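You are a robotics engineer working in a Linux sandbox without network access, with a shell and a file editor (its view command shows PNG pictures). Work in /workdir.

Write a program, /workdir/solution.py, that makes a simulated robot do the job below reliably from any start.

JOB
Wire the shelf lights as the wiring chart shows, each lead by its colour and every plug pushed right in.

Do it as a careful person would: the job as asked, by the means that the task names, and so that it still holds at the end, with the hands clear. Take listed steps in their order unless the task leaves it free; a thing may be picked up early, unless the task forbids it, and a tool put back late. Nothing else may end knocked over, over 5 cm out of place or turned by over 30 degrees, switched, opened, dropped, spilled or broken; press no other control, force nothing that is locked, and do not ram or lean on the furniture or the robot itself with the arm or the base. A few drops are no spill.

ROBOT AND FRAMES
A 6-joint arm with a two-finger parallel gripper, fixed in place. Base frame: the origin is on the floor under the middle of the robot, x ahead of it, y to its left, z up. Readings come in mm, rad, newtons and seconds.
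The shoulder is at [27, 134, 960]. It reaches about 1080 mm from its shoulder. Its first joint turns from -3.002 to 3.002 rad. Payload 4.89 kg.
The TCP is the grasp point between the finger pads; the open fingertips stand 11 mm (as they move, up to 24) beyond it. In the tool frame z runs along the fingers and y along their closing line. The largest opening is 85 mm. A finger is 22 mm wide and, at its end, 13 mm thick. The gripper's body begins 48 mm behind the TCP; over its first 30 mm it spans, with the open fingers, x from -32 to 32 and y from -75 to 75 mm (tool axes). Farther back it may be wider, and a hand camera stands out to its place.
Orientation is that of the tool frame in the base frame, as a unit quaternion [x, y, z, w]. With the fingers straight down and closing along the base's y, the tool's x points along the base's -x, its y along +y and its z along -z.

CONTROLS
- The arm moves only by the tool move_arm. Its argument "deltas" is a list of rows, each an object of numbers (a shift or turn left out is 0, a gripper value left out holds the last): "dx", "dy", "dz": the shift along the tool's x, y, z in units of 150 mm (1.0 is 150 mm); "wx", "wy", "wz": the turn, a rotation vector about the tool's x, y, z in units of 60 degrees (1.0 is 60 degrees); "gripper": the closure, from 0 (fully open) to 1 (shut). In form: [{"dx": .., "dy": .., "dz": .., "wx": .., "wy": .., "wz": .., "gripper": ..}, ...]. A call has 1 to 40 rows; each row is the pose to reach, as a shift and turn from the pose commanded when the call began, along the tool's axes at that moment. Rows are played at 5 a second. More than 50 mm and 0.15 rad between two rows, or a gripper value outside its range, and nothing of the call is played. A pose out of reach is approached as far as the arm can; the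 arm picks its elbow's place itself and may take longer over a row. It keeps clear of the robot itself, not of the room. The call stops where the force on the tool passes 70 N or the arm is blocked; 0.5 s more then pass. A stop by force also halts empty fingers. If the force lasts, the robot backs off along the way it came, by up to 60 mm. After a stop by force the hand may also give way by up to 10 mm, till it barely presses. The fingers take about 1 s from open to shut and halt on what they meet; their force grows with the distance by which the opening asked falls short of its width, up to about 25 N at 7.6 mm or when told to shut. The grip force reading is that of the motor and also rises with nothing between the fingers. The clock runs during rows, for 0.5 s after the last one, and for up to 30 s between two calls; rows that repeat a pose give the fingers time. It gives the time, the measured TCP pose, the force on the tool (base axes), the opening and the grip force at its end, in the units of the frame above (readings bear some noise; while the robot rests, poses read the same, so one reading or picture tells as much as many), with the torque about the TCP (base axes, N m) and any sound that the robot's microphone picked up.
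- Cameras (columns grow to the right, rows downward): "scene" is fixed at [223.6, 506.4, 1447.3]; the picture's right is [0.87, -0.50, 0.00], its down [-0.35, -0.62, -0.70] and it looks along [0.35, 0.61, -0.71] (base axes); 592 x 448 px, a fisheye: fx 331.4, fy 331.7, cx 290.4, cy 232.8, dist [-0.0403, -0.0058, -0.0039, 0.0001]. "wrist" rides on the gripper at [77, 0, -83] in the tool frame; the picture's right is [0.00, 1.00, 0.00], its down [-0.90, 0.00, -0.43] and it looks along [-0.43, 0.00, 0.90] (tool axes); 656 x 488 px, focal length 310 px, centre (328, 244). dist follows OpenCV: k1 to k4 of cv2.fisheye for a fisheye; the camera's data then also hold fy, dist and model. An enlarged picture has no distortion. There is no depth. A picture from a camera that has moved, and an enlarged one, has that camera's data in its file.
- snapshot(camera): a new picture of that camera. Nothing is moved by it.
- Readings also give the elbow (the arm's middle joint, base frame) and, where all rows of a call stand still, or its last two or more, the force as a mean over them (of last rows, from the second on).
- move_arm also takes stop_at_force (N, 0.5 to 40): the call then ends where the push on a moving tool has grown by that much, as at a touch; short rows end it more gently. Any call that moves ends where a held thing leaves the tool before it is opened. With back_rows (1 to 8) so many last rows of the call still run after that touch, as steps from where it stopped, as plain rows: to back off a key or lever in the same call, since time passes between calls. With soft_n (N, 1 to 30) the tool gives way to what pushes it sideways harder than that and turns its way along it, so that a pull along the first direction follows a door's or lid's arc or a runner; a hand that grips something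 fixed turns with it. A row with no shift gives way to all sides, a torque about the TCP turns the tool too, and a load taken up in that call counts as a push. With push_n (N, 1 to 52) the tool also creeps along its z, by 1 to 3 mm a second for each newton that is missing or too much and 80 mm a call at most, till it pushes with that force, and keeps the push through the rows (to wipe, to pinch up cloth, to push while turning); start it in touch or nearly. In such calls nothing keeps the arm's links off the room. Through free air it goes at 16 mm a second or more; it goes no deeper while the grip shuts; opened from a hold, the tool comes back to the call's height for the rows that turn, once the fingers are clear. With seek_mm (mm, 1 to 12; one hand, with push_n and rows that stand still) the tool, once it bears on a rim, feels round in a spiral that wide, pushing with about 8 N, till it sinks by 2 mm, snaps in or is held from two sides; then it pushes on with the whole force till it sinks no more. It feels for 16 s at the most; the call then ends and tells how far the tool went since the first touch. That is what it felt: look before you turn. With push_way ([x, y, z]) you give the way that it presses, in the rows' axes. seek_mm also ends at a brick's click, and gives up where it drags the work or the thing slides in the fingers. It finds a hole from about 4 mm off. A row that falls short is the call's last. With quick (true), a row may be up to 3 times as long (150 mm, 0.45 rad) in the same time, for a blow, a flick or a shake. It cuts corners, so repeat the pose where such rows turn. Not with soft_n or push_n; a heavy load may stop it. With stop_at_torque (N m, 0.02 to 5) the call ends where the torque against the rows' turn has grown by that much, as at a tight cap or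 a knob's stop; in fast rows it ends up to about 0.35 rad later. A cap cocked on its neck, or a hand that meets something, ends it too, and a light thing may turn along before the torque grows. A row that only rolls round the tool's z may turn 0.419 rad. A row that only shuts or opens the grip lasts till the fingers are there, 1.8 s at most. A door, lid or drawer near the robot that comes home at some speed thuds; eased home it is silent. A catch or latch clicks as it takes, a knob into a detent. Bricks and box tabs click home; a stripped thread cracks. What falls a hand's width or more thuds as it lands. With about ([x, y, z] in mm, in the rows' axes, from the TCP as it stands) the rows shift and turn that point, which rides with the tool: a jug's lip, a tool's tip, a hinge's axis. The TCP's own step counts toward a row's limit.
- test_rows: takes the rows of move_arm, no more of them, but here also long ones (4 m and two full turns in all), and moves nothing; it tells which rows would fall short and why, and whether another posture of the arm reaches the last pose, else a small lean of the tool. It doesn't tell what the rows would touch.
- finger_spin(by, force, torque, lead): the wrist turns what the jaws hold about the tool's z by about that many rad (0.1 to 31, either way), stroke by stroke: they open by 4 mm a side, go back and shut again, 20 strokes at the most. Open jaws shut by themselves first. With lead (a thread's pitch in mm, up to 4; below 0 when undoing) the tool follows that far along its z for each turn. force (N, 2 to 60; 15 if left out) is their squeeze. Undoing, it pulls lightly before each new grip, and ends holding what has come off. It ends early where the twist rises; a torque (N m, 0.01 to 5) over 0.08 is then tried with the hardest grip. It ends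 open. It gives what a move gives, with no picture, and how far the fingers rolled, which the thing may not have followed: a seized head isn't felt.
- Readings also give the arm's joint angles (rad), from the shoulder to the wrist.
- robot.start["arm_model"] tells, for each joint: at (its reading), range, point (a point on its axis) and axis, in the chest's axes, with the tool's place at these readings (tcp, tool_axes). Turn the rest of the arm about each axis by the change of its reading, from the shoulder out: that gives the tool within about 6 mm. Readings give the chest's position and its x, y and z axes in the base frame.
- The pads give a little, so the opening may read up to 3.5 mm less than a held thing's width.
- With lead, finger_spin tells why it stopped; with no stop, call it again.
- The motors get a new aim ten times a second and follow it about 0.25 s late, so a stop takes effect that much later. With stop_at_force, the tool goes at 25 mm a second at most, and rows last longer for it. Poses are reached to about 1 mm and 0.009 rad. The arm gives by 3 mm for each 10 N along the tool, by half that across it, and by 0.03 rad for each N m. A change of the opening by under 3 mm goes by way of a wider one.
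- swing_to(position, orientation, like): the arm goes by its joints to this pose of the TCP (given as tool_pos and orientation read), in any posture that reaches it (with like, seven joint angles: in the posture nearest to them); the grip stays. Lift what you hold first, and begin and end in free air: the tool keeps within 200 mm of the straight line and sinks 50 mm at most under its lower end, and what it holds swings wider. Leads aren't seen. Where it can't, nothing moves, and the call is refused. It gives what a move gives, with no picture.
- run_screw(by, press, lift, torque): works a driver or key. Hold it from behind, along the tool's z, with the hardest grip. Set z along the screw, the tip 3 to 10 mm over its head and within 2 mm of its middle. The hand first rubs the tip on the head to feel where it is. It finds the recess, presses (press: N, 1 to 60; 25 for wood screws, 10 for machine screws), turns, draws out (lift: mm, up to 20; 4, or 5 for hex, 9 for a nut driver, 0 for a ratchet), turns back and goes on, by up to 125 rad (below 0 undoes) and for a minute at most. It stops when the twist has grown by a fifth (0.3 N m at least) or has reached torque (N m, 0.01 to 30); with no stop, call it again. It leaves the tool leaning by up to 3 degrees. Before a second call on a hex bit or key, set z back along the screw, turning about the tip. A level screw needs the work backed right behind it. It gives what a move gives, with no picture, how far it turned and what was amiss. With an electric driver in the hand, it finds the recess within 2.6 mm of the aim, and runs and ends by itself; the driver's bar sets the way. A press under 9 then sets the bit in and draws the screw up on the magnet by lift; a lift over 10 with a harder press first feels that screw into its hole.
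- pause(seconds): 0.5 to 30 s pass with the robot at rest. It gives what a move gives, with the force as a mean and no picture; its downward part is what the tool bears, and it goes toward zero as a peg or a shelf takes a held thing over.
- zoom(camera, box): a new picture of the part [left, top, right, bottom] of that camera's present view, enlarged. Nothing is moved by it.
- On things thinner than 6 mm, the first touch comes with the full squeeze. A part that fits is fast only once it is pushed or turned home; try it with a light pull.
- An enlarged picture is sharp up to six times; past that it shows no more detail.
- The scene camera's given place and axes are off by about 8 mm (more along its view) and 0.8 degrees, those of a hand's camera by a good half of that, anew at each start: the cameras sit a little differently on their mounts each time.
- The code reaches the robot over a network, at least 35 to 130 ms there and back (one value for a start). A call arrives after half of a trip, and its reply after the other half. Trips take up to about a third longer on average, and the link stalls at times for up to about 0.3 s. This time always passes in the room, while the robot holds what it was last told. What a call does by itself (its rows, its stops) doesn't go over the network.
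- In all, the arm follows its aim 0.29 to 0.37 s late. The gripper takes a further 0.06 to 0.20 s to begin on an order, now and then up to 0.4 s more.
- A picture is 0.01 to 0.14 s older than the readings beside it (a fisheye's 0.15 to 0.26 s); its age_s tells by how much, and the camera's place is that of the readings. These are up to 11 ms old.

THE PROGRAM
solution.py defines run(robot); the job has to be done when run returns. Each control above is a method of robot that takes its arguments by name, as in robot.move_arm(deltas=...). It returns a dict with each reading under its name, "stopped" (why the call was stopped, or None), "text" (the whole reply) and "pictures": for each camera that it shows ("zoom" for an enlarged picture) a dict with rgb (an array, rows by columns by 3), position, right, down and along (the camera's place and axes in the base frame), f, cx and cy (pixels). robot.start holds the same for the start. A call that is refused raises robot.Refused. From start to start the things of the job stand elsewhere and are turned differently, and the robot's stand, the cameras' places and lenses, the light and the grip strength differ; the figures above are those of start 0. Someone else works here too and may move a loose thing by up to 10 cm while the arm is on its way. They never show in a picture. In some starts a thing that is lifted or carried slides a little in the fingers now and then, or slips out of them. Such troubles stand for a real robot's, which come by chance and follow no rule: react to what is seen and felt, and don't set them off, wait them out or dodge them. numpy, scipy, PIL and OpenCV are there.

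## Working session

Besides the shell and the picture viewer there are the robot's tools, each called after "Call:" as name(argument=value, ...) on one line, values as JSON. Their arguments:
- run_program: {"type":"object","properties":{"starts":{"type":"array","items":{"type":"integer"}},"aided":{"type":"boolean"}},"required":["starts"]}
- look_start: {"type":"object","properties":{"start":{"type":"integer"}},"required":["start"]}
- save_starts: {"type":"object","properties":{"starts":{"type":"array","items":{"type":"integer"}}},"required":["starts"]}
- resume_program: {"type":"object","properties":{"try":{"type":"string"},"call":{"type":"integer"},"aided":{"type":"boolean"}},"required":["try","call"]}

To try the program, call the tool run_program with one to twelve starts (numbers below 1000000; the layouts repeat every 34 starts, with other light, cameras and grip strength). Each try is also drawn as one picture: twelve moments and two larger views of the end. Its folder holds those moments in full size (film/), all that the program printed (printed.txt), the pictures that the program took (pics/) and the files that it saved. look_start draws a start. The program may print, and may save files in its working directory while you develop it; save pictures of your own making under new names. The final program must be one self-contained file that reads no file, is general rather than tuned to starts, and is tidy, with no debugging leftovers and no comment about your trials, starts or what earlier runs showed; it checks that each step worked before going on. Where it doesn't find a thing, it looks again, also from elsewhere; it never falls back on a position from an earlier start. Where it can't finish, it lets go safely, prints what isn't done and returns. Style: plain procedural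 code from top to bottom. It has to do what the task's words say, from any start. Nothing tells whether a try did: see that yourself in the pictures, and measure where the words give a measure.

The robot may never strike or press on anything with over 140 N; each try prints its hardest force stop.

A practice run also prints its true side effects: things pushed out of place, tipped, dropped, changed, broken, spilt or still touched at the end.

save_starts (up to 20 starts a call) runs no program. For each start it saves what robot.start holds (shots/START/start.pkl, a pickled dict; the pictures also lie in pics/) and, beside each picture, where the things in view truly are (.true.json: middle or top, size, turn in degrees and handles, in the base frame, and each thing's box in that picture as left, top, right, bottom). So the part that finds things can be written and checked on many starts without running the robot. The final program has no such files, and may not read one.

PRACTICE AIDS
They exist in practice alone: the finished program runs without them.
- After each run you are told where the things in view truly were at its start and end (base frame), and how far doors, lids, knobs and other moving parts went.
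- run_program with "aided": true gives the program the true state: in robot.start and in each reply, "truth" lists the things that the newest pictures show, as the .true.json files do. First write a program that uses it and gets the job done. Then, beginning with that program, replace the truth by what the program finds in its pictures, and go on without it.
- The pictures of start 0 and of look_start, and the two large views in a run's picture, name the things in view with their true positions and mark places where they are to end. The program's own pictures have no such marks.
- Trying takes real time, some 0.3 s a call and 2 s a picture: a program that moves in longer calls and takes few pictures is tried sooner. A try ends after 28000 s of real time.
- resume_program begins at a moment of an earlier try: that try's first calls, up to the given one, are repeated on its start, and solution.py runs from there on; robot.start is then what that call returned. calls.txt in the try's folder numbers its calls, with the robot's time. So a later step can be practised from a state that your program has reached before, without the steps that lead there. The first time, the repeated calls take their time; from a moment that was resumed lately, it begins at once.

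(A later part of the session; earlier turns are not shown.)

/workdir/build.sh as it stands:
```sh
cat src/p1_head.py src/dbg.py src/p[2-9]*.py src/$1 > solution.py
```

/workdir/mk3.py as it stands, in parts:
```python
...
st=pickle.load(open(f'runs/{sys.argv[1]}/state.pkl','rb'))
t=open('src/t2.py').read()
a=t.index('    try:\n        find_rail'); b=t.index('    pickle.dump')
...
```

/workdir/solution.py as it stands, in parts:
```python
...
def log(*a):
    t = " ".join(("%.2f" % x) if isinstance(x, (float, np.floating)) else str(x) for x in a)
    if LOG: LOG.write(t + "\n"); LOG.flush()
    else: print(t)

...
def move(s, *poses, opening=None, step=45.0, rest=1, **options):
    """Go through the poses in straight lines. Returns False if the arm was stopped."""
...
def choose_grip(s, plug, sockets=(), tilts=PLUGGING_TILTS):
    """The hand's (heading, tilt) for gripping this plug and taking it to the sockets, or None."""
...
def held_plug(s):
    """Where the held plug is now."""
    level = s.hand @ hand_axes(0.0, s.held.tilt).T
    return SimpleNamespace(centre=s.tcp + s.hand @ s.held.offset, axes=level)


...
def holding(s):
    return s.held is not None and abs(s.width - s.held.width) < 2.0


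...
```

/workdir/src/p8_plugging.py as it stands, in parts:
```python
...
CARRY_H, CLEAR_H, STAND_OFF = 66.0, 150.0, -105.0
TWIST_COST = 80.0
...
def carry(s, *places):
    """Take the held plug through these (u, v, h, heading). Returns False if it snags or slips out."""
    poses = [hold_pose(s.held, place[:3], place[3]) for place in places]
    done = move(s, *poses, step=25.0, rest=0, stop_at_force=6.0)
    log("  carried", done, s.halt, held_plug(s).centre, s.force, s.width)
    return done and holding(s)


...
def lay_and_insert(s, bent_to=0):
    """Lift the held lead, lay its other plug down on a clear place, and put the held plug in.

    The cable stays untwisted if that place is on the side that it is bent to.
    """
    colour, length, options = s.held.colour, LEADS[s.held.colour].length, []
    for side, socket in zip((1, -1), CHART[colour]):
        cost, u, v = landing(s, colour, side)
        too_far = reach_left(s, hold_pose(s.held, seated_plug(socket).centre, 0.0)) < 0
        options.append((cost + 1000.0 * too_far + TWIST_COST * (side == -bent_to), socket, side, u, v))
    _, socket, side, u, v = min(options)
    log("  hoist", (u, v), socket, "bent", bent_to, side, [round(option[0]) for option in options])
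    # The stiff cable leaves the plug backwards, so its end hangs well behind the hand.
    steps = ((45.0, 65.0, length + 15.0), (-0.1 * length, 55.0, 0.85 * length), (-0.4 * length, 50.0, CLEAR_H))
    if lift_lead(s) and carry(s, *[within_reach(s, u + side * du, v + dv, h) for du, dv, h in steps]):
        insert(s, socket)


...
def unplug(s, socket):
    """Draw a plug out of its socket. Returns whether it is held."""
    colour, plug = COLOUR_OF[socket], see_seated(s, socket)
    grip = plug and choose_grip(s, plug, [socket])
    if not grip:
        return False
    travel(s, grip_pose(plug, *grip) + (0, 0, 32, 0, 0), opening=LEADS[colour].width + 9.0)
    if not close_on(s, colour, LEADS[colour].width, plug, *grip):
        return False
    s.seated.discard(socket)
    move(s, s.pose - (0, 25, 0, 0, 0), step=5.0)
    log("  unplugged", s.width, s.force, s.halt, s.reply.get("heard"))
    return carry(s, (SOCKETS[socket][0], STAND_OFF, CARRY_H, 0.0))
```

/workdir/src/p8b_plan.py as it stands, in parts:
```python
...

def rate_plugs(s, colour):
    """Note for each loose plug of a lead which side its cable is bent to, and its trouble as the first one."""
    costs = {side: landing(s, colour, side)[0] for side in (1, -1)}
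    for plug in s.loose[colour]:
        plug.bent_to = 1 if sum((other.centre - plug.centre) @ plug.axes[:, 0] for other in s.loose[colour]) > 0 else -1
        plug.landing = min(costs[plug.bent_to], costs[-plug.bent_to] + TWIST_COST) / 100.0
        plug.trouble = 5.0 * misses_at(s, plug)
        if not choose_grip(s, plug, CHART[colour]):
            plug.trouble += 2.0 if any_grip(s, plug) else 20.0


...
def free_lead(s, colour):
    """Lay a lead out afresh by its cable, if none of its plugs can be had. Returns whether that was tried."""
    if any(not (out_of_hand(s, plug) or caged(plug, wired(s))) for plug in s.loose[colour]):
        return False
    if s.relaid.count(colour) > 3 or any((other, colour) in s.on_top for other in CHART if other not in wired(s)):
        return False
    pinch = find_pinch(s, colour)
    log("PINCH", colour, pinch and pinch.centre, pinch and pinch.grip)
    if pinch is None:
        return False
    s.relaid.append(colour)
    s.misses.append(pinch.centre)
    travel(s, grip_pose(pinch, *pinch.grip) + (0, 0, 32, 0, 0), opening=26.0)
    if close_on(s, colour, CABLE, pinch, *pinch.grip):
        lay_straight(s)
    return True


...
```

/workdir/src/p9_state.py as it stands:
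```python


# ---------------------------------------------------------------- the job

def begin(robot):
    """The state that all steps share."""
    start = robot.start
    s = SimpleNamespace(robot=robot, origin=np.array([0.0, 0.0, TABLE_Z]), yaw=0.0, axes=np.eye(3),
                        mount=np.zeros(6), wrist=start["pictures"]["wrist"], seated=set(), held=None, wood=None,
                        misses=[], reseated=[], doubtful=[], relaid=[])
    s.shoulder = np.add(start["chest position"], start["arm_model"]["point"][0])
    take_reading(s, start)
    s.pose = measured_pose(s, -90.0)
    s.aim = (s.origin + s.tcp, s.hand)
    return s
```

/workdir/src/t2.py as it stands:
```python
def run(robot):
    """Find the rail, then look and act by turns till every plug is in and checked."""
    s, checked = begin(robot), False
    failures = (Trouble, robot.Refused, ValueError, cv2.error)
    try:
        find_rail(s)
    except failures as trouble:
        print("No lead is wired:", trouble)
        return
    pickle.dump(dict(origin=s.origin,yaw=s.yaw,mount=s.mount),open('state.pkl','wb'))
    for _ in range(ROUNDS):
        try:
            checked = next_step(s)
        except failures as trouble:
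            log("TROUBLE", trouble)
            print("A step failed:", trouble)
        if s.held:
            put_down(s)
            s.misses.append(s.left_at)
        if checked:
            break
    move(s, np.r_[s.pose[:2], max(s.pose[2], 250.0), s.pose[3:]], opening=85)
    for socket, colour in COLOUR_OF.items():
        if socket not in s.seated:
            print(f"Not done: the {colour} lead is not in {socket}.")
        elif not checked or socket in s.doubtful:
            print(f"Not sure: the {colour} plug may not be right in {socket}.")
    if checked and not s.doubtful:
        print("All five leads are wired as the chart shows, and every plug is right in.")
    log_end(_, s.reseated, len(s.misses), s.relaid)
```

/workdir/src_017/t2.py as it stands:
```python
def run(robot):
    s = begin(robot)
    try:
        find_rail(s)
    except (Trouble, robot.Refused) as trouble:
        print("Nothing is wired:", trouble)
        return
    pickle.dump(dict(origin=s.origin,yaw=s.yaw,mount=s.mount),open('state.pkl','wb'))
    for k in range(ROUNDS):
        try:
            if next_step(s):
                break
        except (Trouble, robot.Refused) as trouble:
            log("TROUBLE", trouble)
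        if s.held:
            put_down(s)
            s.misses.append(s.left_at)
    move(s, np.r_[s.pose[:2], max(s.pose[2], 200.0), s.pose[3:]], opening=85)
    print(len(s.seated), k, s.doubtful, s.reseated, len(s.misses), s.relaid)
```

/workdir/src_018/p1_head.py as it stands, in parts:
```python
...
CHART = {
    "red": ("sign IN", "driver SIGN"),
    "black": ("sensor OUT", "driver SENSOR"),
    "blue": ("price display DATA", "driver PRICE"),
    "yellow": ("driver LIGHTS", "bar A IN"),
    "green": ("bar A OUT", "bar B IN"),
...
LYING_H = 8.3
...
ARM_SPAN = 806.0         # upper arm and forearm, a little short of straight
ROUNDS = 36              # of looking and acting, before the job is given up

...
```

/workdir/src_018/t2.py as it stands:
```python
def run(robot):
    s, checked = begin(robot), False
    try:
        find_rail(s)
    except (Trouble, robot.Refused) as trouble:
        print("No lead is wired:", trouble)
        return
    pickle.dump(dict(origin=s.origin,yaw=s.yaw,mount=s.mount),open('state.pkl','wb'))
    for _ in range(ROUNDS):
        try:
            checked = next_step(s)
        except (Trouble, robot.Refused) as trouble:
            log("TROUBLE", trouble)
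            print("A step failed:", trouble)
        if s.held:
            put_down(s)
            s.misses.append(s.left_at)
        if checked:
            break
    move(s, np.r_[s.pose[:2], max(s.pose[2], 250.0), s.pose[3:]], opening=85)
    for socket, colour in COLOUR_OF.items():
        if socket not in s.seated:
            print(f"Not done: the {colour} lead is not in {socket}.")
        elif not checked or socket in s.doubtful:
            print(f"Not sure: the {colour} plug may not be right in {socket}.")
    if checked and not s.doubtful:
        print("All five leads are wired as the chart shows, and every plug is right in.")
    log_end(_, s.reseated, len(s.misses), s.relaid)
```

View /workdir/v/a.jpg

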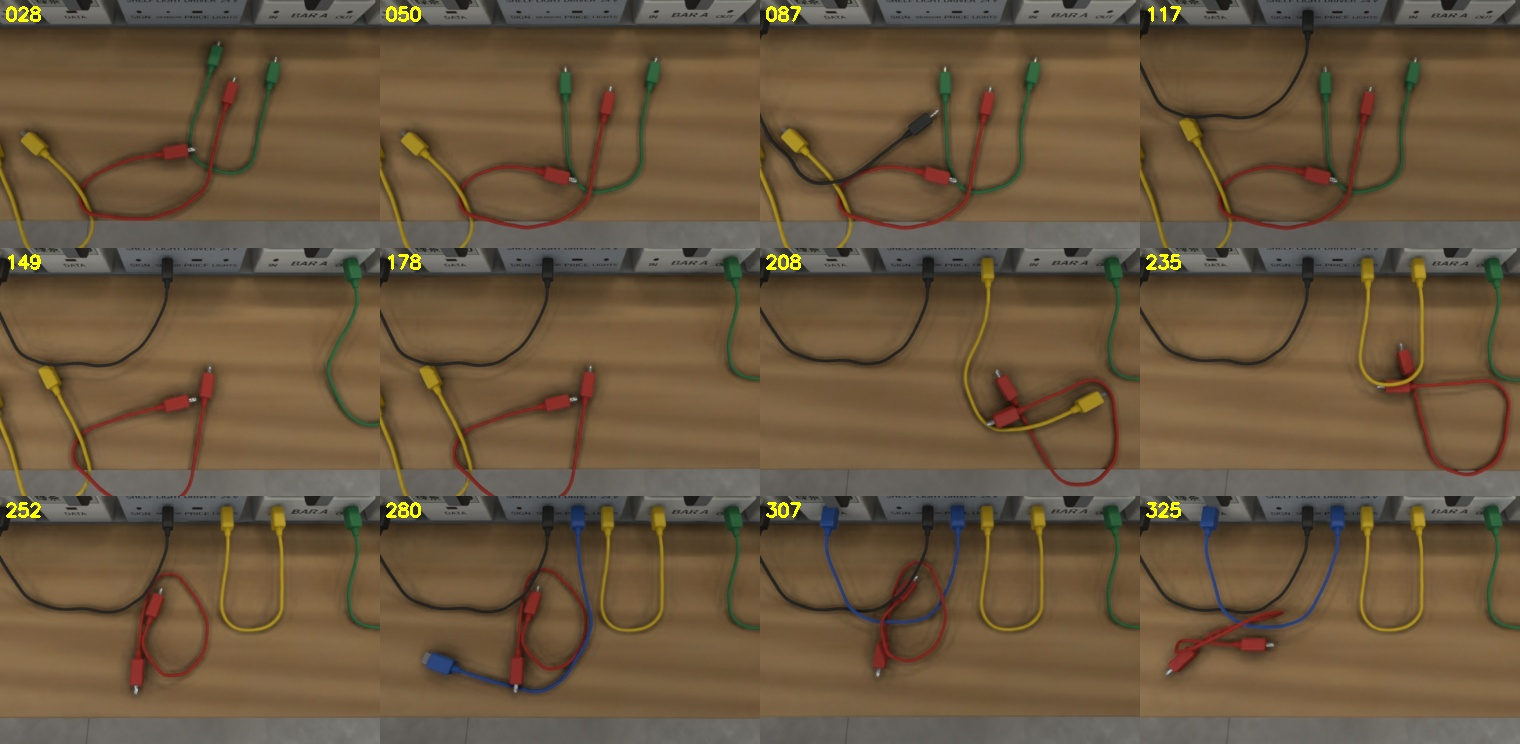

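```bash
cd /workdir && python - <<'EOF'
def sub(p,a,b,n=1):
    t=open(p).read(); assert t.count(a)==n,(p,a,t.count(a))
    open(p,'w').write(t.replace(a,b))
sub('src/p8b_plan.py','''def rate_plugs(s, colour):
''','''def bent_side(s, colour, plug):
    """1 if the lead curves off to this plug's right, -1 if to its left; its other plug tells the opposite."""
    cable = s.places[s.maps[colour]]
    for other in s.loose[colour]:
        cable = cable[np.linalg.norm(cable - other.centre, axis=1) > 30.0]
    middle = np.vstack([cable, plug.centre]).mean(0)
    aside = sum((middle - other.centre) @ other.axes[:, 0] * (1 if other is plug else -1) for other in s.loose[colour])
    return 1 if aside > 0 else -1


def rate_plugs(s, colour):
''')
sub('src/p8b_plan.py','''        plug.bent_to = 1 if sum((other.centre - plug.centre) @ plug.axes[:, 0] for other in s.loose[colour]) > 0 else -1
''','''        plug.bent_to = bent_side(s, colour, plug)
''')
sub('src/p8b_plan.py','''        s.relaid.append(colour)
        if unplug(s, first):
''','''        s.relaid.append(colour)
        s.bad_starts.append(first)
        s.misses += s.landings[-1:]
        if unplug(s, first):
''')
sub('src/p8_plugging.py','''    The cable stays untwisted if that place is on the side that it is bent to.
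''','''    The cable stays untwisted if that place is on the side that it is bent to. A lead that
    fell badly from one of its sockets is begun at the other.
''')
sub('src/p8_plugging.py','''        options.append((cost + 1000.0 * too_far + TWIST_COST * (side == -bent_to), socket, side, u, v))
    _, socket, side, u, v = min(options)
''','''        cost += 1000.0 * too_far + TWIST_COST * (side == -bent_to) + 250.0 * s.bad_starts.count(socket)
        options.append((cost, socket, side, u, v))
    _, socket, side, u, v = min(options)
    s.landings.append(np.array([u, v, LYING_H]))
''')
sub('src/p8_plugging.py','''    grip = plug and choose_grip(s, plug, [socket])
''','''    grip = plug and (choose_grip(s, plug, CHART[colour]) or choose_grip(s, plug, [socket]))
''')
sub('src/p8_plugging.py','''    return done and holding(s)
''','''    log("  hang", held_plug(s).centre[2] > 380 and (s.robot.snapshot(camera="wrist")["time"], s.robot.snapshot(camera="scene")["time"]))
    return done and holding(s)
''')
sub('src/p9_state.py','''misses=[], reseated=[], doubtful=[], relaid=[])''','''misses=[], landings=[], bad_starts=[], relaid=[], reseated=[], doubtful=[])''')
sub('src/t2.py','''    move(s, np.r_[s.pose[:2], max(s.pose[2], 250.0), s.pose[3:]], opening=85)
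''','''    move(s, np.r_[s.pose[:2], max(s.pose[2], CLEAR_H), s.pose[3:]], RESTING_POSE, opening=85)
''')
sub('src/p1_head.py','''ROUNDS = 36 ''','''RESTING_POSE = (310.0, -150.0, 280.0, 0.0, 0.0)
ROUNDS = 36 ''')
EOF
cat mk3.py; sh build.sh t2.py && python -m py_compile solution.py
```

```text
import pickle,sys
# usage: mk3.py run "colour,colour,..." [extra sockets] rounds
st=pickle.load(open(f'runs/{sys.argv[1]}/state.pkl','rb'))
t=open('src/t2.py').read()
a=t.index('    try:\n        find_rail'); b=t.index('    pickle.dump')
t=t[:a]+f'''    s.mount=np.array({list(map(float,st['mount']))})
    set_frame(s,{list(map(float,st['origin']))},{float(st['yaw'])})
    s.pose[3]=wrap(s.pose[3])
    for c in {sys.argv[2].split(',')!r}:
        if c in CHART:
            s.seated.update(CHART[c])
        elif c: s.seated.add(c)
'''+t[b:]
t=t.replace('range(ROUNDS)',f'range({sys.argv[3]})')
pt=list(map(float,pickle.load(open('shots/%d/start.pkl'%(int(sys.argv[1].split('start')[1])%34),'rb'))['arm_model']['point'][0]))
t=t.replace('def run(robot):\n',f'''def run(robot):
    robot.start["arm_model"] = dict(point=[{pt}])
    if "wrist" not in robot.start.get("pictures", ()): robot.start["pictures"] = robot.snapshot(camera="wrist")["pictures"]
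''')
open('src/t3.py','w').write(t)
```

Call:
run_program(starts=[239,273,307,341,375,409,443,477], aided=false)

```text
start 239: the program crashed; ended at 106 s after 51 calls; force stops 0; side effects: sl black lead a is still touched; picture: runs/023_start239/film.png
truly, at the start (base frame, mm): red lead middle [352.0, 492.0, 746.0]; red plug middle [377.0, 524.0, 748.0], turned -82.0 degrees; red plug middle [447.0, 598.0, 747.0], turned -19.0 degrees; black lead middle [761.0, 530.0, 743.0]; black plug middle [670.0, 609.0, 747.0], turned 16.0 degrees; black plug middle [797.0, 645.0, 747.0], turned 16.0 degrees; blue lead middle [2.0, 522.0, 743.0]; blue plug middle [-3.0, 632.0, 747.0], turned -27.0 degrees; blue plug middle [94.0, 582.0, 747.0], turned -27.0 degrees; yellow lead middle [233.0, 459.0, 744.0]; yellow plug middle [154.0, 527.0, 747.0], turned 32.0 degrees; yellow plug middle [205.0, 533.0, 748.0], turned 53.0 degrees; green lead middle [439.0, 551.0, 743.0]; green plug middle [428.0, 649.0, 747.0], turned -17.0 degrees; green plug middle [505.0, 625.0, 747.0], turned -17.0 degrees
truly, at the end (base frame, mm): red lead middle [352.0, 483.0, 746.0]; red plug middle [379.0, 497.0, 748.0], turned -102.0 degrees; red plug middle [442.0, 584.0, 747.0], turned -15.0 degrees; black lead middle [665.0, 524.0, 988.0]; black plug middle [671.0, 596.0, 1133.0], turned 0.0 degrees; black plug middle [683.0, 522.0, 799.0], turned -166.0 degrees; blue lead middle [2.0, 522.0, 743.0]; blue plug middle [-3.0, 632.0, 747.0], turned -27.0 degrees; blue plug middle [94.0, 582.0, 747.0], turned -27.0 degrees; yellow lead middle [233.0, 459.0, 744.0]; yellow plug middle [154.0, 527.0, 747.0], turned 32.0 degrees; yellow plug middle [205.0, 533.0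, 748.0], turned 52.0 degrees; green lead middle [441.0, 528.0, 743.0]; green plug middle [390.0, 608.0, 747.0], turned 1.0 degrees; green plug middle [505.0, 625.0, 747.0], turned -17.0 degrees
Traceback (most recent call last):
  File "solution.py", line 1318, in run
    checked = next_step(s)
  File "solution.py", line 1283, in next_step
    start_lead(s)
    ~~~~~~~~~~^^^
  File "solution.py", line 1235, in start_lead
    lay_and_insert(s, plug.bent_to)
    ~~~~~~~~~~~~~~^^^^^^^^^^^^^^^^^
  File "solution.py", line 1036, in lay_and_insert
    if lift_lead(s) and carry(s, *[within_reach(s, u + side * du, v + dv, h) for du, dv, h in steps]):
       ~~~~~~~~~^^^
  File "solution.py", line 1003, in lift_lead
    return carry(s, (u, v, max(h, 35.0), s.pose[3]), within_reach(s, u, v, CLEAR_H, s.pose[3]),
  File "solution.py", line 970, in carry
    log("  hang", held_plug(s).centre[2] > 380 and (s.robot.snapshot(camera="wrist")["time"], s.robot.snapshot(camera="scene")["time"]))
                                                    ~~~~~~~~~~~~~~~~~~~~~~~~~~~~~~~~^^^^^^^^
KeyError: 'time'

start 273: the program crashed; ended at 109 s after 51 calls; force stops 0; side effects: sl black lead a is still touched; picture: runs/023_start273/film.png
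truly, at the start (base frame, mm): red lead middle [352.0, 492.0, 746.0]; red plug middle [377.0, 524.0, 748.0], turned -82.0 degrees; red plug middle [447.0, 598.0, 747.0], turned -19.0 degrees; black lead middle [761.0, 530.0, 743.0]; black plug middle [670.0, 609.0, 747.0], turned 16.0 degrees; black plug middle [797.0, 645.0, 747.0], turned 16.0 degrees; blue plug middle [94.0, 582.0, 747.0], turned -27.0 degrees; yellow lead middle [233.0, 459.0, 744.0]; yellow plug middle [154.0, 527.0, 747.0], turned 32.0 degrees; yellow plug middle [205.0, 533.0, 748.0], turned 53.0 degrees; green lead middle [439.0, 551.0, 743.0]; green plug middle [428.0, 649.0, 747.0], turned -17.0 degrees; green plug middle [505.0, 625.0, 747.0], turned -17.0 degrees
truly, at the end (base frame, mm): red lead middle [352.0, 483.0, 746.0]; red plug middle [379.0, 496.0, 748.0], turned -103.0 degrees; red plug middle [442.0, 584.0, 747.0], turned -14.0 degrees; black lead middle [671.0, 528.0, 986.0]; black plug middle [671.0, 595.0, 1133.0], turned 0.0 degrees; black plug middle [697.0, 532.0, 799.0], turned -164.0 degrees; blue plug middle [94.0, 582.0, 747.0], turned -27.0 degrees; yellow lead middle [233.0, 459.0, 744.0]; yellow plug middle [154.0, 527.0, 747.0], turned 32.0 degrees; yellow plug middle [205.0, 533.0, 748.0], turned 52.0 degrees; green lead middle [441.0, 528.0, 743.0]; green plug middle [390.0, 607.0, 747.0], turned 0.0 degrees; green plug middle [505.0, 625.0, 747.0], turned -17.0 degrees
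Traceback (most recent call last):
  File "solution.py", line 1318, in run
    checked = next_step(s)
  File "solution.py", line 1283, in next_step
    start_lead(s)
    ~~~~~~~~~~^^^
  File "solution.py", line 1235, in start_lead
    lay_and_insert(s, plug.bent_to)
    ~~~~~~~~~~~~~~^^^^^^^^^^^^^^^^^
  File "solution.py", line 1036, in lay_and_insert
    if lift_lead(s) and carry(s, *[within_reach(s, u + side * du, v + dv, h) for du, dv, h in steps]):
       ~~~~~~~~~^^^
  File "solution.py", line 1003, in lift_lead
    return carry(s, (u, v, max(h, 35.0), s.pose[3]), within_reach(s, u, v, CLEAR_H, s.pose[3]),
  File "solution.py", line 970, in carry
    log("  hang", held_plug(s).centre[2] > 380 and (s.robot.snapshot(camera="wrist")["time"], s.robot.snapshot(camera="scene")["time"]))
                                                    ~~~~~~~~~~~~~~~~~~~~~~~~~~~~~~~~^^^^^^^^
KeyError: 'time'

start 307: the program crashed; ended at 111 s after 51 calls; force stops 0; side effects: sl black lead a is still touched; picture: runs/023_start307/film.png
truly, at the start (base frame, mm): red lead middle [352.0, 492.0, 746.0]; red plug middle [377.0, 524.0, 748.0], turned -82.0 degrees; red plug middle [447.0, 598.0, 747.0], turned -19.0 degrees; black lead middle [761.0, 530.0, 743.0]; black plug middle [670.0, 609.0, 747.0], turned 16.0 degrees; black plug middle [797.0, 645.0, 747.0], turned 16.0 degrees; blue lead middle [2.0, 522.0, 743.0]; blue plug middle [-3.0, 632.0, 747.0], turned -27.0 degrees; blue plug middle [94.0, 582.0, 747.0], turned -27.0 degrees; yellow lead middle [233.0, 459.0, 744.0]; yellow plug middle [154.0, 527.0, 747.0], turned 32.0 degrees; yellow plug middle [205.0, 533.0, 748.0], turned 53.0 degrees; green lead middle [439.0, 551.0, 743.0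]; green plug middle [428.0, 649.0, 747.0], turned -17.0 degrees; green plug middle [505.0, 625.0, 747.0], turned -17.0 degrees
truly, at the end (base frame, mm): red lead middle [352.0, 483.0, 746.0]; red plug middle [380.0, 497.0, 748.0], turned -101.0 degrees; red plug middle [442.0, 584.0, 747.0], turned -14.0 degrees; black lead middle [663.0, 522.0, 986.0]; black plug middle [670.0, 593.0, 1133.0], turned 0.0 degrees; black plug middle [679.0, 520.0, 797.0], turned -167.0 degrees; blue lead middle [2.0, 522.0, 743.0]; blue plug middle [-3.0, 632.0, 747.0], turned -27.0 degrees; blue plug middle [94.0, 582.0, 747.0], turned -27.0 degrees; yellow lead middle [233.0, 459.0, 744.0]; yellow plug middle [154.0, 527.0, 747.0], turned 32.0 degrees; yellow plug middle [205.0, 533.0, 748.0], turned 52.0 degrees; green lead middle [443.0, 527.0, 743.0]; green plug middle [393.0, 606.0, 747.0], turned 0.0 degrees; green plug middle [505.0, 625.0, 747.0], turned -17.0 degrees
Traceback (most recent call last):
  File "solution.py", line 1318, in run
    checked = next_step(s)
  File "solution.py", line 1283, in next_step
    start_lead(s)
    ~~~~~~~~~~^^^
  File "solution.py", line 1235, in start_lead
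    lay_and_insert(s, plug.bent_to)
    ~~~~~~~~~~~~~~^^^^^^^^^^^^^^^^^
  File "solution.py", line 1036, in lay_and_insert
    if lift_lead(s) and carry(s, *[within_reach(s, u + side * du, v + dv, h) for du, dv, h in steps]):
       ~~~~~~~~~^^^
  File "solution.py", line 1003, in lift_lead
    return carry(s, (u, v, max(h, 35.0), s.pose[3]), within_reach(s, u, v, CLEAR_H, s.pose[3]),
  File "solution.py", line 970, in carry
    log("  hang", held_plug(s).centre[2] > 380 and (s.robot.snapshot(camera="wrist")["time"], s.robot.snapshot(camera="scene")["time"]))
                                                    ~~~~~~~~~~~~~~~~~~~~~~~~~~~~~~~~^^^^^^^^
KeyError: 'time'

start 341: the program crashed; ended at 111 s after 51 calls; force stops 0; side effects: sl black lead a is still touched; picture: runs/023_start341/film.png
truly, at the start (base frame, mm): red lead middle [352.0, 492.0, 746.0]; red plug middle [377.0, 524.0, 748.0], turned -82.0 degrees; red plug middle [447.0, 598.0, 747.0], turned -19.0 degrees; black lead middle [761.0, 530.0, 743.0]; black plug middle [670.0, 609.0, 747.0], turned 16.0 degrees; black plug middle [797.0, 645.0, 747.0], turned 16.0 degrees; yellow lead middle [233.0, 459.0, 744.0]; yellow plug middle [154.0, 527.0, 747.0], turned 32.0 degrees; yellow plug middle [205.0, 533.0, 748.0], turned 53.0 degrees; green lead middle [439.0, 551.0, 743.0]; green plug middle [428.0, 649.0, 747.0], turned -17.0 degrees; green plug middle [505.0, 625.0, 747.0], turned -17.0 degrees
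truly, at the end (base frame, mm): red lead middle [352.0, 483.0, 746.0]; red plug middle [379.0, 496.0, 748.0], turned -102.0 degrees; red plug middle [442.0, 584.0, 747.0], turned -15.0 degrees; black lead middle [663.0, 523.0, 988.0]; black plug middle [670.0, 594.0, 1133.0], turned 0.0 degrees; black plug middle [679.0, 520.0, 799.0], turned -166.0 degrees; yellow lead middle [233.0, 459.0, 744.0]; yellow plug middle [204.0, 533.0, 748.0], turned 52.0 degrees; green lead middle [441.0, 529.0, 743.0]; green plug middle [389.0, 609.0, 747.0], turned 1.0 degrees; green plug middle [505.0, 625.0, 747.0], turned -17.0 degrees
Traceback (most recent call last):
  File "solution.py", line 1318, in run
    checked = next_step(s)
  File "solution.py", line 1283, in next_step
    start_lead(s)
    ~~~~~~~~~~^^^
  File "solution.py", line 1235, in start_lead
    lay_and_insert(s, plug.bent_to)
    ~~~~~~~~~~~~~~^^^^^^^^^^^^^^^^^
  File "solution.py", line 1036, in lay_and_insert
    if lift_lead(s) and carry(s, *[within_reach(s, u + side * du, v + dv, h) for du, dv, h in steps]):
       ~~~~~~~~~^^^
  File "solution.py", line 1003, in lift_lead
    return carry(s, (u, v, max(h, 35.0), s.pose[3]), within_reach(s, u, v, CLEAR_H, s.pose[3]),
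  File "solution.py", line 970, in carry
    log("  hang", held_plug(s).centre[2] > 380 and (s.robot.snapshot(camera="wrist")["time"], s.robot.snapshot(camera="scene")["time"]))
                                                    ~~~~~~~~~~~~~~~~~~~~~~~~~~~~~~~~^^^^^^^^
KeyError: 'time'

start 375: the program crashed; ended at 105 s after 51 calls; force stops 0; side effects: sl black lead a is still touched; picture: runs/023_start375/film.png
truly, at the start (base frame, mm): red lead middle [352.0, 492.0, 746.0]; red plug middle [377.0, 524.0, 748.0], turned -82.0 degrees; red plug middle [447.0, 598.0, 747.0], turned -19.0 degrees; black lead middle [761.0, 530.0, 743.0]; black plug middle [670.0, 609.0, 747.0], turned 16.0 degrees; black plug middle [797.0, 645.0, 747.0], turned 16.0 degrees; blue lead middle [2.0, 522.0, 743.0]; blue plug middle [94.0, 582.0, 747.0], turned -27.0 degrees; yellow lead middle [233.0, 459.0, 744.0]; yellow plug middle [154.0, 527.0, 747.0], turned 32.0 degrees; yellow plug middle [205.0, 533.0, 748.0], turned 53.0 degrees; green lead middle [439.0, 551.0, 743.0]; green plug middle [428.0, 649.0, 747.0], turned -17.0 degrees; green plug middle [505.0, 625.0, 747.0], turned -17.0 degrees; wiring chart middle [390.0, 947.0, 953.0], turned 0.0 degrees; bottle cap middle [-188.0, 590.0, 910.0], turned -105.0 degrees
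truly, at the end (base frame, mm): red lead middle [351.0, 483.0, 746.0]; red plug middle [379.0, 497.0, 748.0], turned -102.0 degrees; red plug middle [442.0, 584.0, 747.0], turned -15.0 degrees; black lead middle [665.0, 523.0, 988.0]; black plug middle [671.0, 594.0, 1133.0], turned 0.0 degrees; black plug middle [681.0, 520.0, 799.0], turned -167.0 degrees; blue lead middle [2.0, 522.0, 743.0]; blue plug middle [-3.0, 632.0, 747.0], turned -27.0 degrees; blue plug middle [94.0, 582.0, 747.0], turned -27.0 degrees; yellow lead middle [232.0, 459.0, 744.0]; yellow plug middle [154.0, 527.0, 747.0], turned 32.0 degrees; yellow plug middle [204.0, 534.0, 748.0], turned 52.0 degrees; green lead middle [441.0, 528.0, 743.0]; green plug middle [391.0, 609.0, 747.0], turned 0.0 degrees; green plug middle [505.0, 625.0, 747.0], turned -17.0 degrees
Traceback (most recent call last):
  File "solution.py", line 1318, in run
    checked = next_step(s)
  File "solution.py", line 1283, in next_step
    start_lead(s)
    ~~~~~~~~~~^^^
  File "solution.py", line 1235, in start_lead
    lay_and_insert(s, plug.bent_to)
    ~~~~~~~~~~~~~~^^^^^^^^^^^^^^^^^
  File "solution.py", line 1036, in lay_and_insert
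    if lift_lead(s) and carry(s, *[within_reach(s, u + side * du, v + dv, h) for du, dv, h in steps]):
       ~~~~~~~~~^^^
  File "solution.py", line 1003, in lift_lead
    return carry(s, (u, v, max(h, 35.0), s.pose[3]), within_reach(s, u, v, CLEAR_H, s.pose[3]),
  File "solution.py", line 970, in carry
    log("  hang", held_plug(s).centre[2] > 380 and (s.robot.snapshot(camera="wrist")["time"], s.robot.snapshot(camera="scene")["time"]))
                                                    ~~~~~~~~~~~~~~~~~~~~~~~~~~~~~~~~^^^^^^^^
KeyError: 'time'

start 409: the program crashed; ended at 109 s after 51 calls; force stops 0; side effects: sl black lead a is still touched; picture: runs/023_start409/film.png
truly, at the start (base frame, mm): red lead middle [352.0, 492.0, 746.0]; red plug middle [377.0, 524.0, 748.0], turned -82.0 degrees; red plug middle [447.0, 598.0, 747.0], turned -19.0 degrees; black lead middle [761.0, 530.0, 743.0]; black plug middle [670.0, 609.0, 747.0], turned 16.0 degrees; black plug middle [797.0, 645.0, 747.0], turned 16.0 degrees; blue lead middle [2.0, 522.0, 743.0]; blue plug middle [-3.0, 632.0, 747.0], turned -27.0 degrees; blue plug middle [94.0, 582.0, 747.0], turned -27.0 degrees; yellow lead middle [233.0, 459.0, 744.0]; yellow plug middle [154.0, 527.0, 747.0], turned 32.0 degrees; yellow plug middle [205.0, 533.0, 748.0], turned 53.0 degrees; green lead middle [439.0, 551.0, 743.0]; green plug middle [428.0, 649.0, 747.0], turned -17.0 degrees; green plug middle [505.0, 625.0, 747.0], turned -17.0 degrees; bottle cap middle [-188.0, 590.0, 910.0], turned -105.0 degrees
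truly, at the end (base frame, mm): red lead middle [352.0, 482.0, 746.0]; red plug middle [380.0, 496.0, 748.0], turned -102.0 degrees; red plug middle [442.0, 583.0, 747.0], turned -14.0 degrees; black lead middle [671.0, 521.0, 1002.0]; black plug middle [669.0, 593.0, 1137.0], turned 0.0 degrees; black plug middle [696.0, 519.0, 814.0], turned -160.0 degrees; blue lead middle [2.0, 522.0, 743.0]; blue plug middle [-3.0, 632.0, 747.0], turned -27.0 degrees; blue plug middle [94.0, 582.0, 747.0], turned -27.0 degrees; yellow lead middle [233.0, 459.0, 744.0]; yellow plug middle [154.0, 527.0, 747.0], turned 32.0 degrees; yellow plug middle [205.0, 534.0, 748.0], turned 52.0 degrees; green lead middle [443.0, 527.0, 743.0]; green plug middle [392.0, 605.0, 747.0], turned 0.0 degrees; green plug middle [505.0, 625.0, 747.0], turned -17.0 degrees
Traceback (most recent call last):
  File "solution.py", line 1318, in run
    checked = next_step(s)
  File "solution.py", line 1283, in next_step
    start_lead(s)
    ~~~~~~~~~~^^^
  File "solution.py", line 1235, in start_lead
    lay_and_insert(s, plug.bent_to)
    ~~~~~~~~~~~~~~^^^^^^^^^^^^^^^^^
  File "solution.py", line 1036, in lay_and_insert
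    if lift_lead(s) and carry(s, *[within_reach(s, u + side * du, v + dv, h) for du, dv, h in steps]):
       ~~~~~~~~~^^^
  File "solution.py", line 1003, in lift_lead
    return carry(s, (u, v, max(h, 35.0), s.pose[3]), within_reach(s, u, v, CLEAR_H, s.pose[3]),
  File "solution.py", line 970, in carry
    log("  hang", held_plug(s).centre[2] > 380 and (s.robot.snapshot(camera="wrist")["time"], s.robot.snapshot(camera="scene")["time"]))
                                                    ~~~~~~~~~~~~~~~~~~~~~~~~~~~~~~~~^^^^^^^^
KeyError: 'time'

start 443: the program crashed; ended at 108 s after 51 calls; force stops 0; side effects: sl black lead a is still touched; picture: runs/023_start443/film.png
truly, at the start (base frame, mm): red lead middle [352.0, 492.0, 746.0]; red plug middle [377.0, 524.0, 748.0], turned -82.0 degrees; red plug middle [447.0, 598.0, 747.0], turned -19.0 degrees; black lead middle [761.0, 530.0, 743.0]; black plug middle [670.0, 609.0, 747.0], turned 16.0 degrees; black plug middle [797.0, 645.0, 747.0], turned 16.0 degrees; blue lead middle [2.0, 522.0, 743.0]; blue plug middle [-3.0, 632.0, 747.0], turned -27.0 degrees; blue plug middle [94.0, 582.0, 747.0], turned -27.0 degrees; yellow lead middle [233.0, 459.0, 744.0]; yellow plug middle [154.0, 527.0, 747.0], turned 32.0 degrees; yellow plug middle [205.0, 533.0, 748.0], turned 53.0 degrees; green lead middle [439.0, 551.0, 743.0]; green plug middle [428.0, 649.0, 747.0], turned -17.0 degrees; green plug middle [505.0, 625.0, 747.0], turned -17.0 degrees
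truly, at the end (base frame, mm): red lead middle [351.0, 483.0, 746.0]; red plug middle [378.0, 496.0, 747.0], turned -105.0 degrees; red plug middle [442.0, 583.0, 747.0], turned -15.0 degrees; black lead middle [663.0, 524.0, 988.0]; black plug middle [669.0, 595.0, 1133.0], turned 0.0 degrees; black plug middle [679.0, 522.0, 798.0], turned -166.0 degrees; blue lead middle [2.0, 522.0, 743.0]; blue plug middle [-3.0, 632.0, 747.0], turned -27.0 degrees; blue plug middle [94.0, 582.0, 747.0], turned -27.0 degrees; yellow lead middle [232.0, 459.0, 744.0]; yellow plug middle [154.0, 527.0, 747.0], turned 32.0 degrees; yellow plug middle [204.0, 534.0, 748.0], turned 52.0 degrees; green lead middle [441.0, 528.0, 743.0]; green plug middle [389.0, 608.0, 747.0], turned 0.0 degrees; green plug middle [505.0, 625.0, 747.0], turned -17.0 degrees
Traceback (most recent call last):
  File "solution.py", line 1318, in run
    checked = next_step(s)
  File "solution.py", line 1283, in next_step
    start_lead(s)
    ~~~~~~~~~~^^^
  File "solution.py", line 1235, in start_lead
    lay_and_insert(s, plug.bent_to)
    ~~~~~~~~~~~~~~^^^^^^^^^^^^^^^^^
  File "solution.py", line 1036, in lay_and_insert
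    if lift_lead(s) and carry(s, *[within_reach(s, u + side * du, v + dv, h) for du, dv, h in steps]):
       ~~~~~~~~~^^^
  File "solution.py", line 1003, in lift_lead
    return carry(s, (u, v, max(h, 35.0), s.pose[3]), within_reach(s, u, v, CLEAR_H, s.pose[3]),
  File "solution.py", line 970, in carry
    log("  hang", held_plug(s).centre[2] > 380 and (s.robot.snapshot(camera="wrist")["time"], s.robot.snapshot(camera="scene")["time"]))
                                                    ~~~~~~~~~~~~~~~~~~~~~~~~~~~~~~~~^^^^^^^^
KeyError: 'time'

start 477: the program crashed; ended at 110 s after 51 calls; force stops 0; side effects: sl black lead a is still touched; picture: runs/023_start477/film.png
truly, at the start (base frame, mm): red lead middle [352.0, 492.0, 746.0]; red plug middle [377.0, 524.0, 748.0], turned -82.0 degrees; red plug middle [446.0, 598.0, 747.0], turned -19.0 degrees; black lead middle [761.0, 530.0, 743.0]; black plug middle [670.0, 609.0, 747.0], turned 16.0 degrees; black plug middle [797.0, 645.0, 747.0], turned 16.0 degrees; blue plug middle [-3.0, 632.0, 747.0], turned -27.0 degrees; blue plug middle [94.0, 582.0, 747.0], turned -27.0 degrees; yellow lead middle [233.0, 459.0, 744.0]; yellow plug middle [154.0, 527.0, 747.0], turned 32.0 degrees; yellow plug middle [204.0, 533.0, 748.0], turned 53.0 degrees; green lead middle [439.0, 551.0, 743.0]; green plug middle [428.0, 649.0, 747.0], turned -17.0 degrees; green plug middle [505.0, 625.0, 747.0], turned -17.0 degrees; wiring chart middle [390.0, 947.0, 953.0], turned 0.0 degrees
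truly, at the end (base frame, mm): red lead middle [352.0, 483.0, 746.0]; red plug middle [379.0, 496.0, 748.0], turned -103.0 degrees; red plug middle [442.0, 584.0, 747.0], turned -15.0 degrees; black lead middle [663.0, 525.0, 988.0]; black plug middle [673.0, 597.0, 1134.0], turned 1.0 degrees; yellow lead middle [233.0, 459.0, 744.0]; yellow plug middle [154.0, 527.0, 747.0], turned 32.0 degrees; yellow plug middle [204.0, 533.0, 748.0], turned 52.0 degrees; green lead middle [440.0, 529.0, 743.0]; green plug middle [389.0, 609.0, 747.0], turned 1.0 degrees; green plug middle [505.0, 625.0, 747.0], turned -17.0 degrees
Traceback (most recent call last):
  File "solution.py", line 1318, in run
    checked = next_step(s)
  File "solution.py", line 1283, in next_step
    start_lead(s)
    ~~~~~~~~~~^^^
  File "solution.py", line 1235, in start_lead
    lay_and_insert(s, plug.bent_to)
    ~~~~~~~~~~~~~~^^^^^^^^^^^^^^^^^
  File "solution.py", line 1036, in lay_and_insert
    if lift_lead(s) and carry(s, *[within_reach(s, u + side * du, v + dv, h) for du, dv, h in steps]):
       ~~~~~~~~~^^^
  File "solution.py", line 1003, in lift_lead
    return carry(s, (u, v, max(h, 35.0), s.pose[3]), within_reach(s, u, v, CLEAR_H, s.pose[3]),
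  File "solution.py", line 970, in carry
    log("  hang", held_plug(s).centre[2] > 380 and (s.robot.snapshot(camera="wrist")["time"], s.robot.snapshot(camera="scene")["time"]))
                                                    ~~~~~~~~~~~~~~~~~~~~~~~~~~~~~~~~^^^^^^^^
KeyError: 'time'
```

```bash
cd /workdir && python - <<'EOF'
def sub(p,a,b,n=1):
    t=open(p).read(); assert t.count(a)==n,(p,a,t.count(a))
    open(p,'w').write(t.replace(a,b))
sub('src/p8_plugging.py','''held_plug(s).centre[2] > 380 and (s.robot.snapshot(camera="wrist")["time"], s.robot.snapshot(camera="scene")["time"]))''','''s.held.colour, held_plug(s).centre[2] > 400 and [len(s.robot.snapshot(camera=c)) for c in ("wrist", "scene")])''')
sub('src/t2.py','''    failures = (Trouble, robot.Refused, ValueError, cv2.error)
''','')
sub('src/t2.py','except failures as trouble','except Exception as trouble',2)
sub('src/t2.py','log("TROUBLE", trouble)','log("TROUBLE", __import__("traceback").format_exc())')
EOF
sh build.sh t2.py && python -m py_compile solution.py
```

```text
(no output)
```

Call:
run_program(starts=[239,273,307,341,375,409], aided=false)

```text
start 239: the program ran to its end; ended at 1252 s after 681 calls; force stops 0; side effects: sl yellow lead a on the floor; sl yellow lead b on the floor; picture: runs/024_start239/film.png
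truly, at the start (base frame, mm): red lead middle [352.0, 492.0, 746.0]; red plug middle [377.0, 524.0, 748.0], turned -82.0 degrees; red plug middle [447.0, 598.0, 747.0], turned -19.0 degrees; black lead middle [761.0, 530.0, 743.0]; black plug middle [670.0, 609.0, 747.0], turned 16.0 degrees; black plug middle [797.0, 645.0, 747.0], turned 16.0 degrees; blue lead middle [2.0, 522.0, 743.0]; blue plug middle [-3.0, 632.0, 747.0], turned -27.0 degrees; blue plug middle [94.0, 582.0, 747.0], turned -27.0 degrees; yellow lead middle [233.0, 459.0, 744.0]; yellow plug middle [154.0, 527.0, 747.0], turned 32.0 degrees; yellow plug middle [205.0, 533.0, 748.0], turned 53.0 degrees; green lead middle [439.0, 551.0, 743.0]; green plug middle [428.0, 649.0, 747.0], turned -17.0 degrees; green plug middle [505.0, 625.0, 747.0], turned -17.0 degrees
truly, at the end (base frame, mm): red lead middle [206.0, 599.0, 761.0]; red plug middle [328.0, 683.0, 784.0], turned 180.0 degrees; red plug middle [85.0, 683.0, 784.0], turned -179.0 degrees; black lead middle [258.0, 600.0, 759.0]; black plug middle [153.0, 685.0, 784.0], turned 0.0 degrees; black plug middle [366.0, 685.0, 784.0], turned 0.0 degrees; blue lead middle [323.0, 597.0, 760.0]; blue plug middle [240.0, 682.0, 784.0], turned 0.0 degrees; blue plug middle [404.0, 682.0, 784.0], turned 0.0 degrees; yellow plug middle [593.0, 373.0, 7.0], turned -180.0 degrees; green lead middle [636.0, 596.0, 762.0]; green plug middle [603.0, 683.0, 784.0], turned 0.0 degrees; green plug middle [667.0, 683.0, 784.0], turned 0.0 degrees; wiring chart middle [390.0, 947.0, 953.0], turned 0.0 degrees
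Not sure: the red plug may not be right in sign IN.
Not sure: the red plug may not be right in driver SIGN.
Not sure: the black plug may not be right in sensor OUT.
Not sure: the black plug may not be right in driver SENSOR.
Not sure: the blue plug may not be right in price display DATA.
Not sure: the blue plug may not be right in driver PRICE.
Not done: the yellow lead is not in driver LIGHTS.
Not done: the yellow lead is not in bar A IN.
Not sure: the green plug may not be right in bar A OUT.
Not sure: the green plug may not be right in bar B IN.
35 [] 2 ['yellow']

start 273: the program ran to its end; ended at 762 s after 340 calls; force stops 0; side effects: none; picture: runs/024_start273/film.png
truly, at the start (base frame, mm): red lead middle [352.0, 492.0, 746.0]; red plug middle [377.0, 524.0, 748.0], turned -82.0 degrees; red plug middle [447.0, 598.0, 747.0], turned -19.0 degrees; black lead middle [761.0, 530.0, 743.0]; black plug middle [670.0, 609.0, 747.0], turned 16.0 degrees; black plug middle [797.0, 645.0, 747.0], turned 16.0 degrees; blue plug middle [94.0, 582.0, 747.0], turned -27.0 degrees; yellow lead middle [233.0, 459.0, 744.0]; yellow plug middle [154.0, 527.0, 747.0], turned 32.0 degrees; yellow plug middle [205.0, 533.0, 748.0], turned 53.0 degrees; green lead middle [439.0, 551.0, 743.0]; green plug middle [428.0, 649.0, 747.0], turned -17.0 degrees; green plug middle [505.0, 625.0, 747.0], turned -17.0 degrees
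truly, at the end (base frame, mm): red lead middle [208.0, 598.0, 764.0]; red plug middle [328.0, 683.0, 784.0], turned 180.0 degrees; red plug middle [85.0, 683.0, 784.0], turned -180.0 degrees; black lead middle [253.0, 600.0, 759.0]; black plug middle [153.0, 685.0, 784.0], turned 0.0 degrees; black plug middle [366.0, 685.0, 784.0], turned -12.0 degrees; blue lead middle [323.0, 596.0, 761.0]; blue plug middle [240.0, 682.0, 784.0], turned 0.0 degrees; blue plug middle [404.0, 682.0, 784.0], turned 0.0 degrees; yellow lead middle [473.0, 596.0, 763.0]; yellow plug middle [442.0, 683.0, 784.0], turned 0.0 degrees; yellow plug middle [507.0, 683.0, 784.0], turned 0.0 degrees; green lead middle [634.0, 596.0, 762.0]; green plug middle [603.0, 683.0, 784.0], turned 0.0 degrees; green plug middle [667.0, 683.0, 784.0], turned 0.0 degrees; wiring chart middle [390.0, 947.0, 953.0], turned 0.0 degrees
All five leads are wired as the chart shows, and every plug is right in.
12 [] 1 []

start 307: the program ran to its end; ended at 763 s after 325 calls; force stops 0; side effects: none; picture: runs/024_start307/film.png
truly, at the start (base frame, mm): red lead middle [352.0, 492.0, 746.0]; red plug middle [377.0, 524.0, 748.0], turned -82.0 degrees; red plug middle [447.0, 598.0, 747.0], turned -19.0 degrees; black lead middle [761.0, 530.0, 743.0]; black plug middle [670.0, 609.0, 747.0], turned 16.0 degrees; black plug middle [797.0, 645.0, 747.0], turned 16.0 degrees; blue lead middle [2.0, 522.0, 743.0]; blue plug middle [-3.0, 632.0, 747.0], turned -27.0 degrees; blue plug middle [94.0, 582.0, 747.0], turned -27.0 degrees; yellow lead middle [233.0, 459.0, 744.0]; yellow plug middle [154.0, 527.0, 747.0], turned 32.0 degrees; yellow plug middle [205.0, 533.0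, 748.0], turned 53.0 degrees; green lead middle [439.0, 551.0, 743.0]; green plug middle [428.0, 649.0, 747.0], turned -17.0 degrees; green plug middle [505.0, 625.0, 747.0], turned -17.0 degrees
truly, at the end (base frame, mm): red lead middle [209.0, 595.0, 766.0]; red plug middle [328.0, 683.0, 784.0], turned -180.0 degrees; red plug middle [85.0, 683.0, 784.0], turned -179.0 degrees; black lead middle [258.0, 600.0, 759.0]; black plug middle [153.0, 685.0, 784.0], turned 0.0 degrees; black plug middle [366.0, 685.0, 784.0], turned 0.0 degrees; blue lead middle [323.0, 596.0, 760.0]; blue plug middle [240.0, 682.0, 784.0], turned 0.0 degrees; blue plug middle [404.0, 682.0, 784.0], turned 0.0 degrees; yellow lead middle [473.0, 596.0, 762.0]; yellow plug middle [442.0, 682.0, 783.0], turned 0.0 degrees; yellow plug middle [507.0, 683.0, 784.0], turned 0.0 degrees; green lead middle [634.0, 596.0, 762.0]; green plug middle [603.0, 683.0, 784.0], turned 0.0 degrees; green plug middle [667.0, 683.0, 784.0], turned 0.0 degrees; wiring chart middle [390.0, 947.0, 953.0], turned 0.0 degrees
All five leads are wired as the chart shows, and every plug is right in.
11 [] 0 []

start 341: the program ran to its end; ended at 768 s after 326 calls; force stops 0; side effects: none; picture: runs/024_start341/film.png
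truly, at the start (base frame, mm): red lead middle [352.0, 492.0, 746.0]; red plug middle [377.0, 524.0, 748.0], turned -82.0 degrees; red plug middle [447.0, 598.0, 747.0], turned -19.0 degrees; black lead middle [761.0, 530.0, 743.0]; black plug middle [670.0, 609.0, 747.0], turned 16.0 degrees; black plug middle [797.0, 645.0, 747.0], turned 16.0 degrees; yellow lead middle [233.0, 459.0, 744.0]; yellow plug middle [154.0, 527.0, 747.0], turned 32.0 degrees; yellow plug middle [205.0, 533.0, 748.0], turned 53.0 degrees; green lead middle [439.0, 551.0, 743.0]; green plug middle [428.0, 649.0, 747.0], turned -17.0 degrees; green plug middle [505.0, 625.0, 747.0], turned -17.0 degrees
truly, at the end (base frame, mm): red lead middle [209.0, 595.0, 767.0]; red plug middle [328.0, 683.0, 784.0], turned 180.0 degrees; red plug middle [85.0, 683.0, 784.0], turned -180.0 degrees; black lead middle [258.0, 600.0, 759.0]; black plug middle [153.0, 685.0, 784.0], turned 0.0 degrees; black plug middle [366.0, 685.0, 784.0], turned 0.0 degrees; blue lead middle [323.0, 596.0, 760.0]; blue plug middle [240.0, 682.0, 784.0], turned 0.0 degrees; blue plug middle [404.0, 682.0, 784.0], turned 0.0 degrees; yellow lead middle [473.0, 596.0, 763.0]; yellow plug middle [442.0, 683.0, 784.0], turned 0.0 degrees; yellow plug middle [507.0, 683.0, 784.0], turned 0.0 degrees; green lead middle [634.0, 596.0, 762.0]; green plug middle [603.0, 683.0, 784.0], turned 0.0 degrees; green plug middle [667.0, 683.0, 784.0], turned 0.0 degrees; wiring chart middle [390.0, 947.0, 953.0], turned 0.0 degrees
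All five leads are wired as the chart shows, and every plug is right in.
11 [] 0 []

start 375: the program ran to its end; ended at 725 s after 327 calls; force stops 0; side effects: none; picture: runs/024_start375/film.png
truly, at the start (base frame, mm): red lead middle [352.0, 492.0, 746.0]; red plug middle [377.0, 524.0, 748.0], turned -82.0 degrees; red plug middle [447.0, 598.0, 747.0], turned -19.0 degrees; black lead middle [761.0, 530.0, 743.0]; black plug middle [670.0, 609.0, 747.0], turned 16.0 degrees; black plug middle [797.0, 645.0, 747.0], turned 16.0 degrees; blue lead middle [2.0, 522.0, 743.0]; blue plug middle [94.0, 582.0, 747.0], turned -27.0 degrees; yellow lead middle [233.0, 459.0, 744.0]; yellow plug middle [154.0, 527.0, 747.0], turned 32.0 degrees; yellow plug middle [205.0, 533.0, 748.0], turned 53.0 degrees; green lead middle [439.0, 551.0, 743.0]; green plug middle [428.0, 649.0, 747.0], turned -17.0 degrees; green plug middle [505.0, 625.0, 747.0], turned -17.0 degrees; wiring chart middle [390.0, 947.0, 953.0], turned 0.0 degrees; bottle cap middle [-188.0, 590.0, 910.0], turned -105.0 degrees
truly, at the end (base frame, mm): red lead middle [209.0, 595.0, 766.0]; red plug middle [328.0, 683.0, 784.0], turned 180.0 degrees; red plug middle [85.0, 683.0, 784.0], turned 180.0 degrees; black lead middle [258.0, 600.0, 759.0]; black plug middle [153.0, 685.0, 784.0], turned 0.0 degrees; black plug middle [366.0, 685.0, 784.0], turned 0.0 degrees; blue lead middle [323.0, 596.0, 760.0]; blue plug middle [240.0, 682.0, 784.0], turned 0.0 degrees; blue plug middle [404.0, 682.0, 784.0], turned 0.0 degrees; yellow lead middle [473.0, 596.0, 763.0]; yellow plug middle [442.0, 683.0, 784.0], turned 0.0 degrees; yellow plug middle [507.0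, 683.0, 784.0], turned 0.0 degrees; green lead middle [634.0, 596.0, 763.0]; green plug middle [603.0, 683.0, 784.0], turned 0.0 degrees; green plug middle [667.0, 683.0, 784.0], turned 0.0 degrees; wiring chart middle [390.0, 947.0, 953.0], turned 0.0 degrees
All five leads are wired as the chart shows, and every plug is right in.
11 [] 0 []

start 409: the program ran to its end; ended at 758 s after 330 calls; force stops 0; side effects: none; picture: runs/024_start409/film.png
truly, at the start (base frame, mm): red lead middle [352.0, 492.0, 746.0]; red plug middle [377.0, 524.0, 748.0], turned -82.0 degrees; red plug middle [447.0, 598.0, 747.0], turned -19.0 degrees; black lead middle [761.0, 530.0, 743.0]; black plug middle [670.0, 609.0, 747.0], turned 16.0 degrees; black plug middle [797.0, 645.0, 747.0], turned 16.0 degrees; blue lead middle [2.0, 522.0, 743.0]; blue plug middle [-3.0, 632.0, 747.0], turned -27.0 degrees; blue plug middle [94.0, 582.0, 747.0], turned -27.0 degrees; yellow lead middle [233.0, 459.0, 744.0]; yellow plug middle [154.0, 527.0, 747.0], turned 32.0 degrees; yellow plug middle [205.0, 533.0, 748.0], turned 53.0 degrees; green lead middle [439.0, 551.0, 743.0]; green plug middle [428.0, 649.0, 747.0], turned -17.0 degrees; green plug middle [505.0, 625.0, 747.0], turned -17.0 degrees; bottle cap middle [-188.0, 590.0, 910.0], turned -105.0 degrees
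truly, at the end (base frame, mm): red lead middle [209.0, 595.0, 765.0]; red plug middle [328.0, 683.0, 784.0], turned 180.0 degrees; red plug middle [85.0, 683.0, 784.0], turned -180.0 degrees; black lead middle [254.0, 600.0, 759.0]; black plug middle [153.0, 685.0, 784.0], turned 0.0 degrees; black plug middle [366.0, 685.0, 784.0], turned -34.0 degrees; blue lead middle [323.0, 597.0, 760.0]; blue plug middle [240.0, 682.0, 784.0], turned 0.0 degrees; blue plug middle [404.0, 682.0, 784.0], turned 0.0 degrees; yellow lead middle [475.0, 596.0, 763.0]; yellow plug middle [442.0, 683.0, 784.0], turned 0.0 degrees; yellow plug middle [507.0, 683.0, 784.0], turned 0.0 degrees; green lead middle [634.0, 596.0, 762.0]; green plug middle [603.0, 683.0, 784.0], turned 0.0 degrees; green plug middle [667.0, 683.0, 784.0], turned 0.0 degrees; wiring chart middle [390.0, 947.0, 953.0], turned 0.0 degrees
All five leads are wired as the chart shows, and every plug is right in.
11 [] 0 []
```

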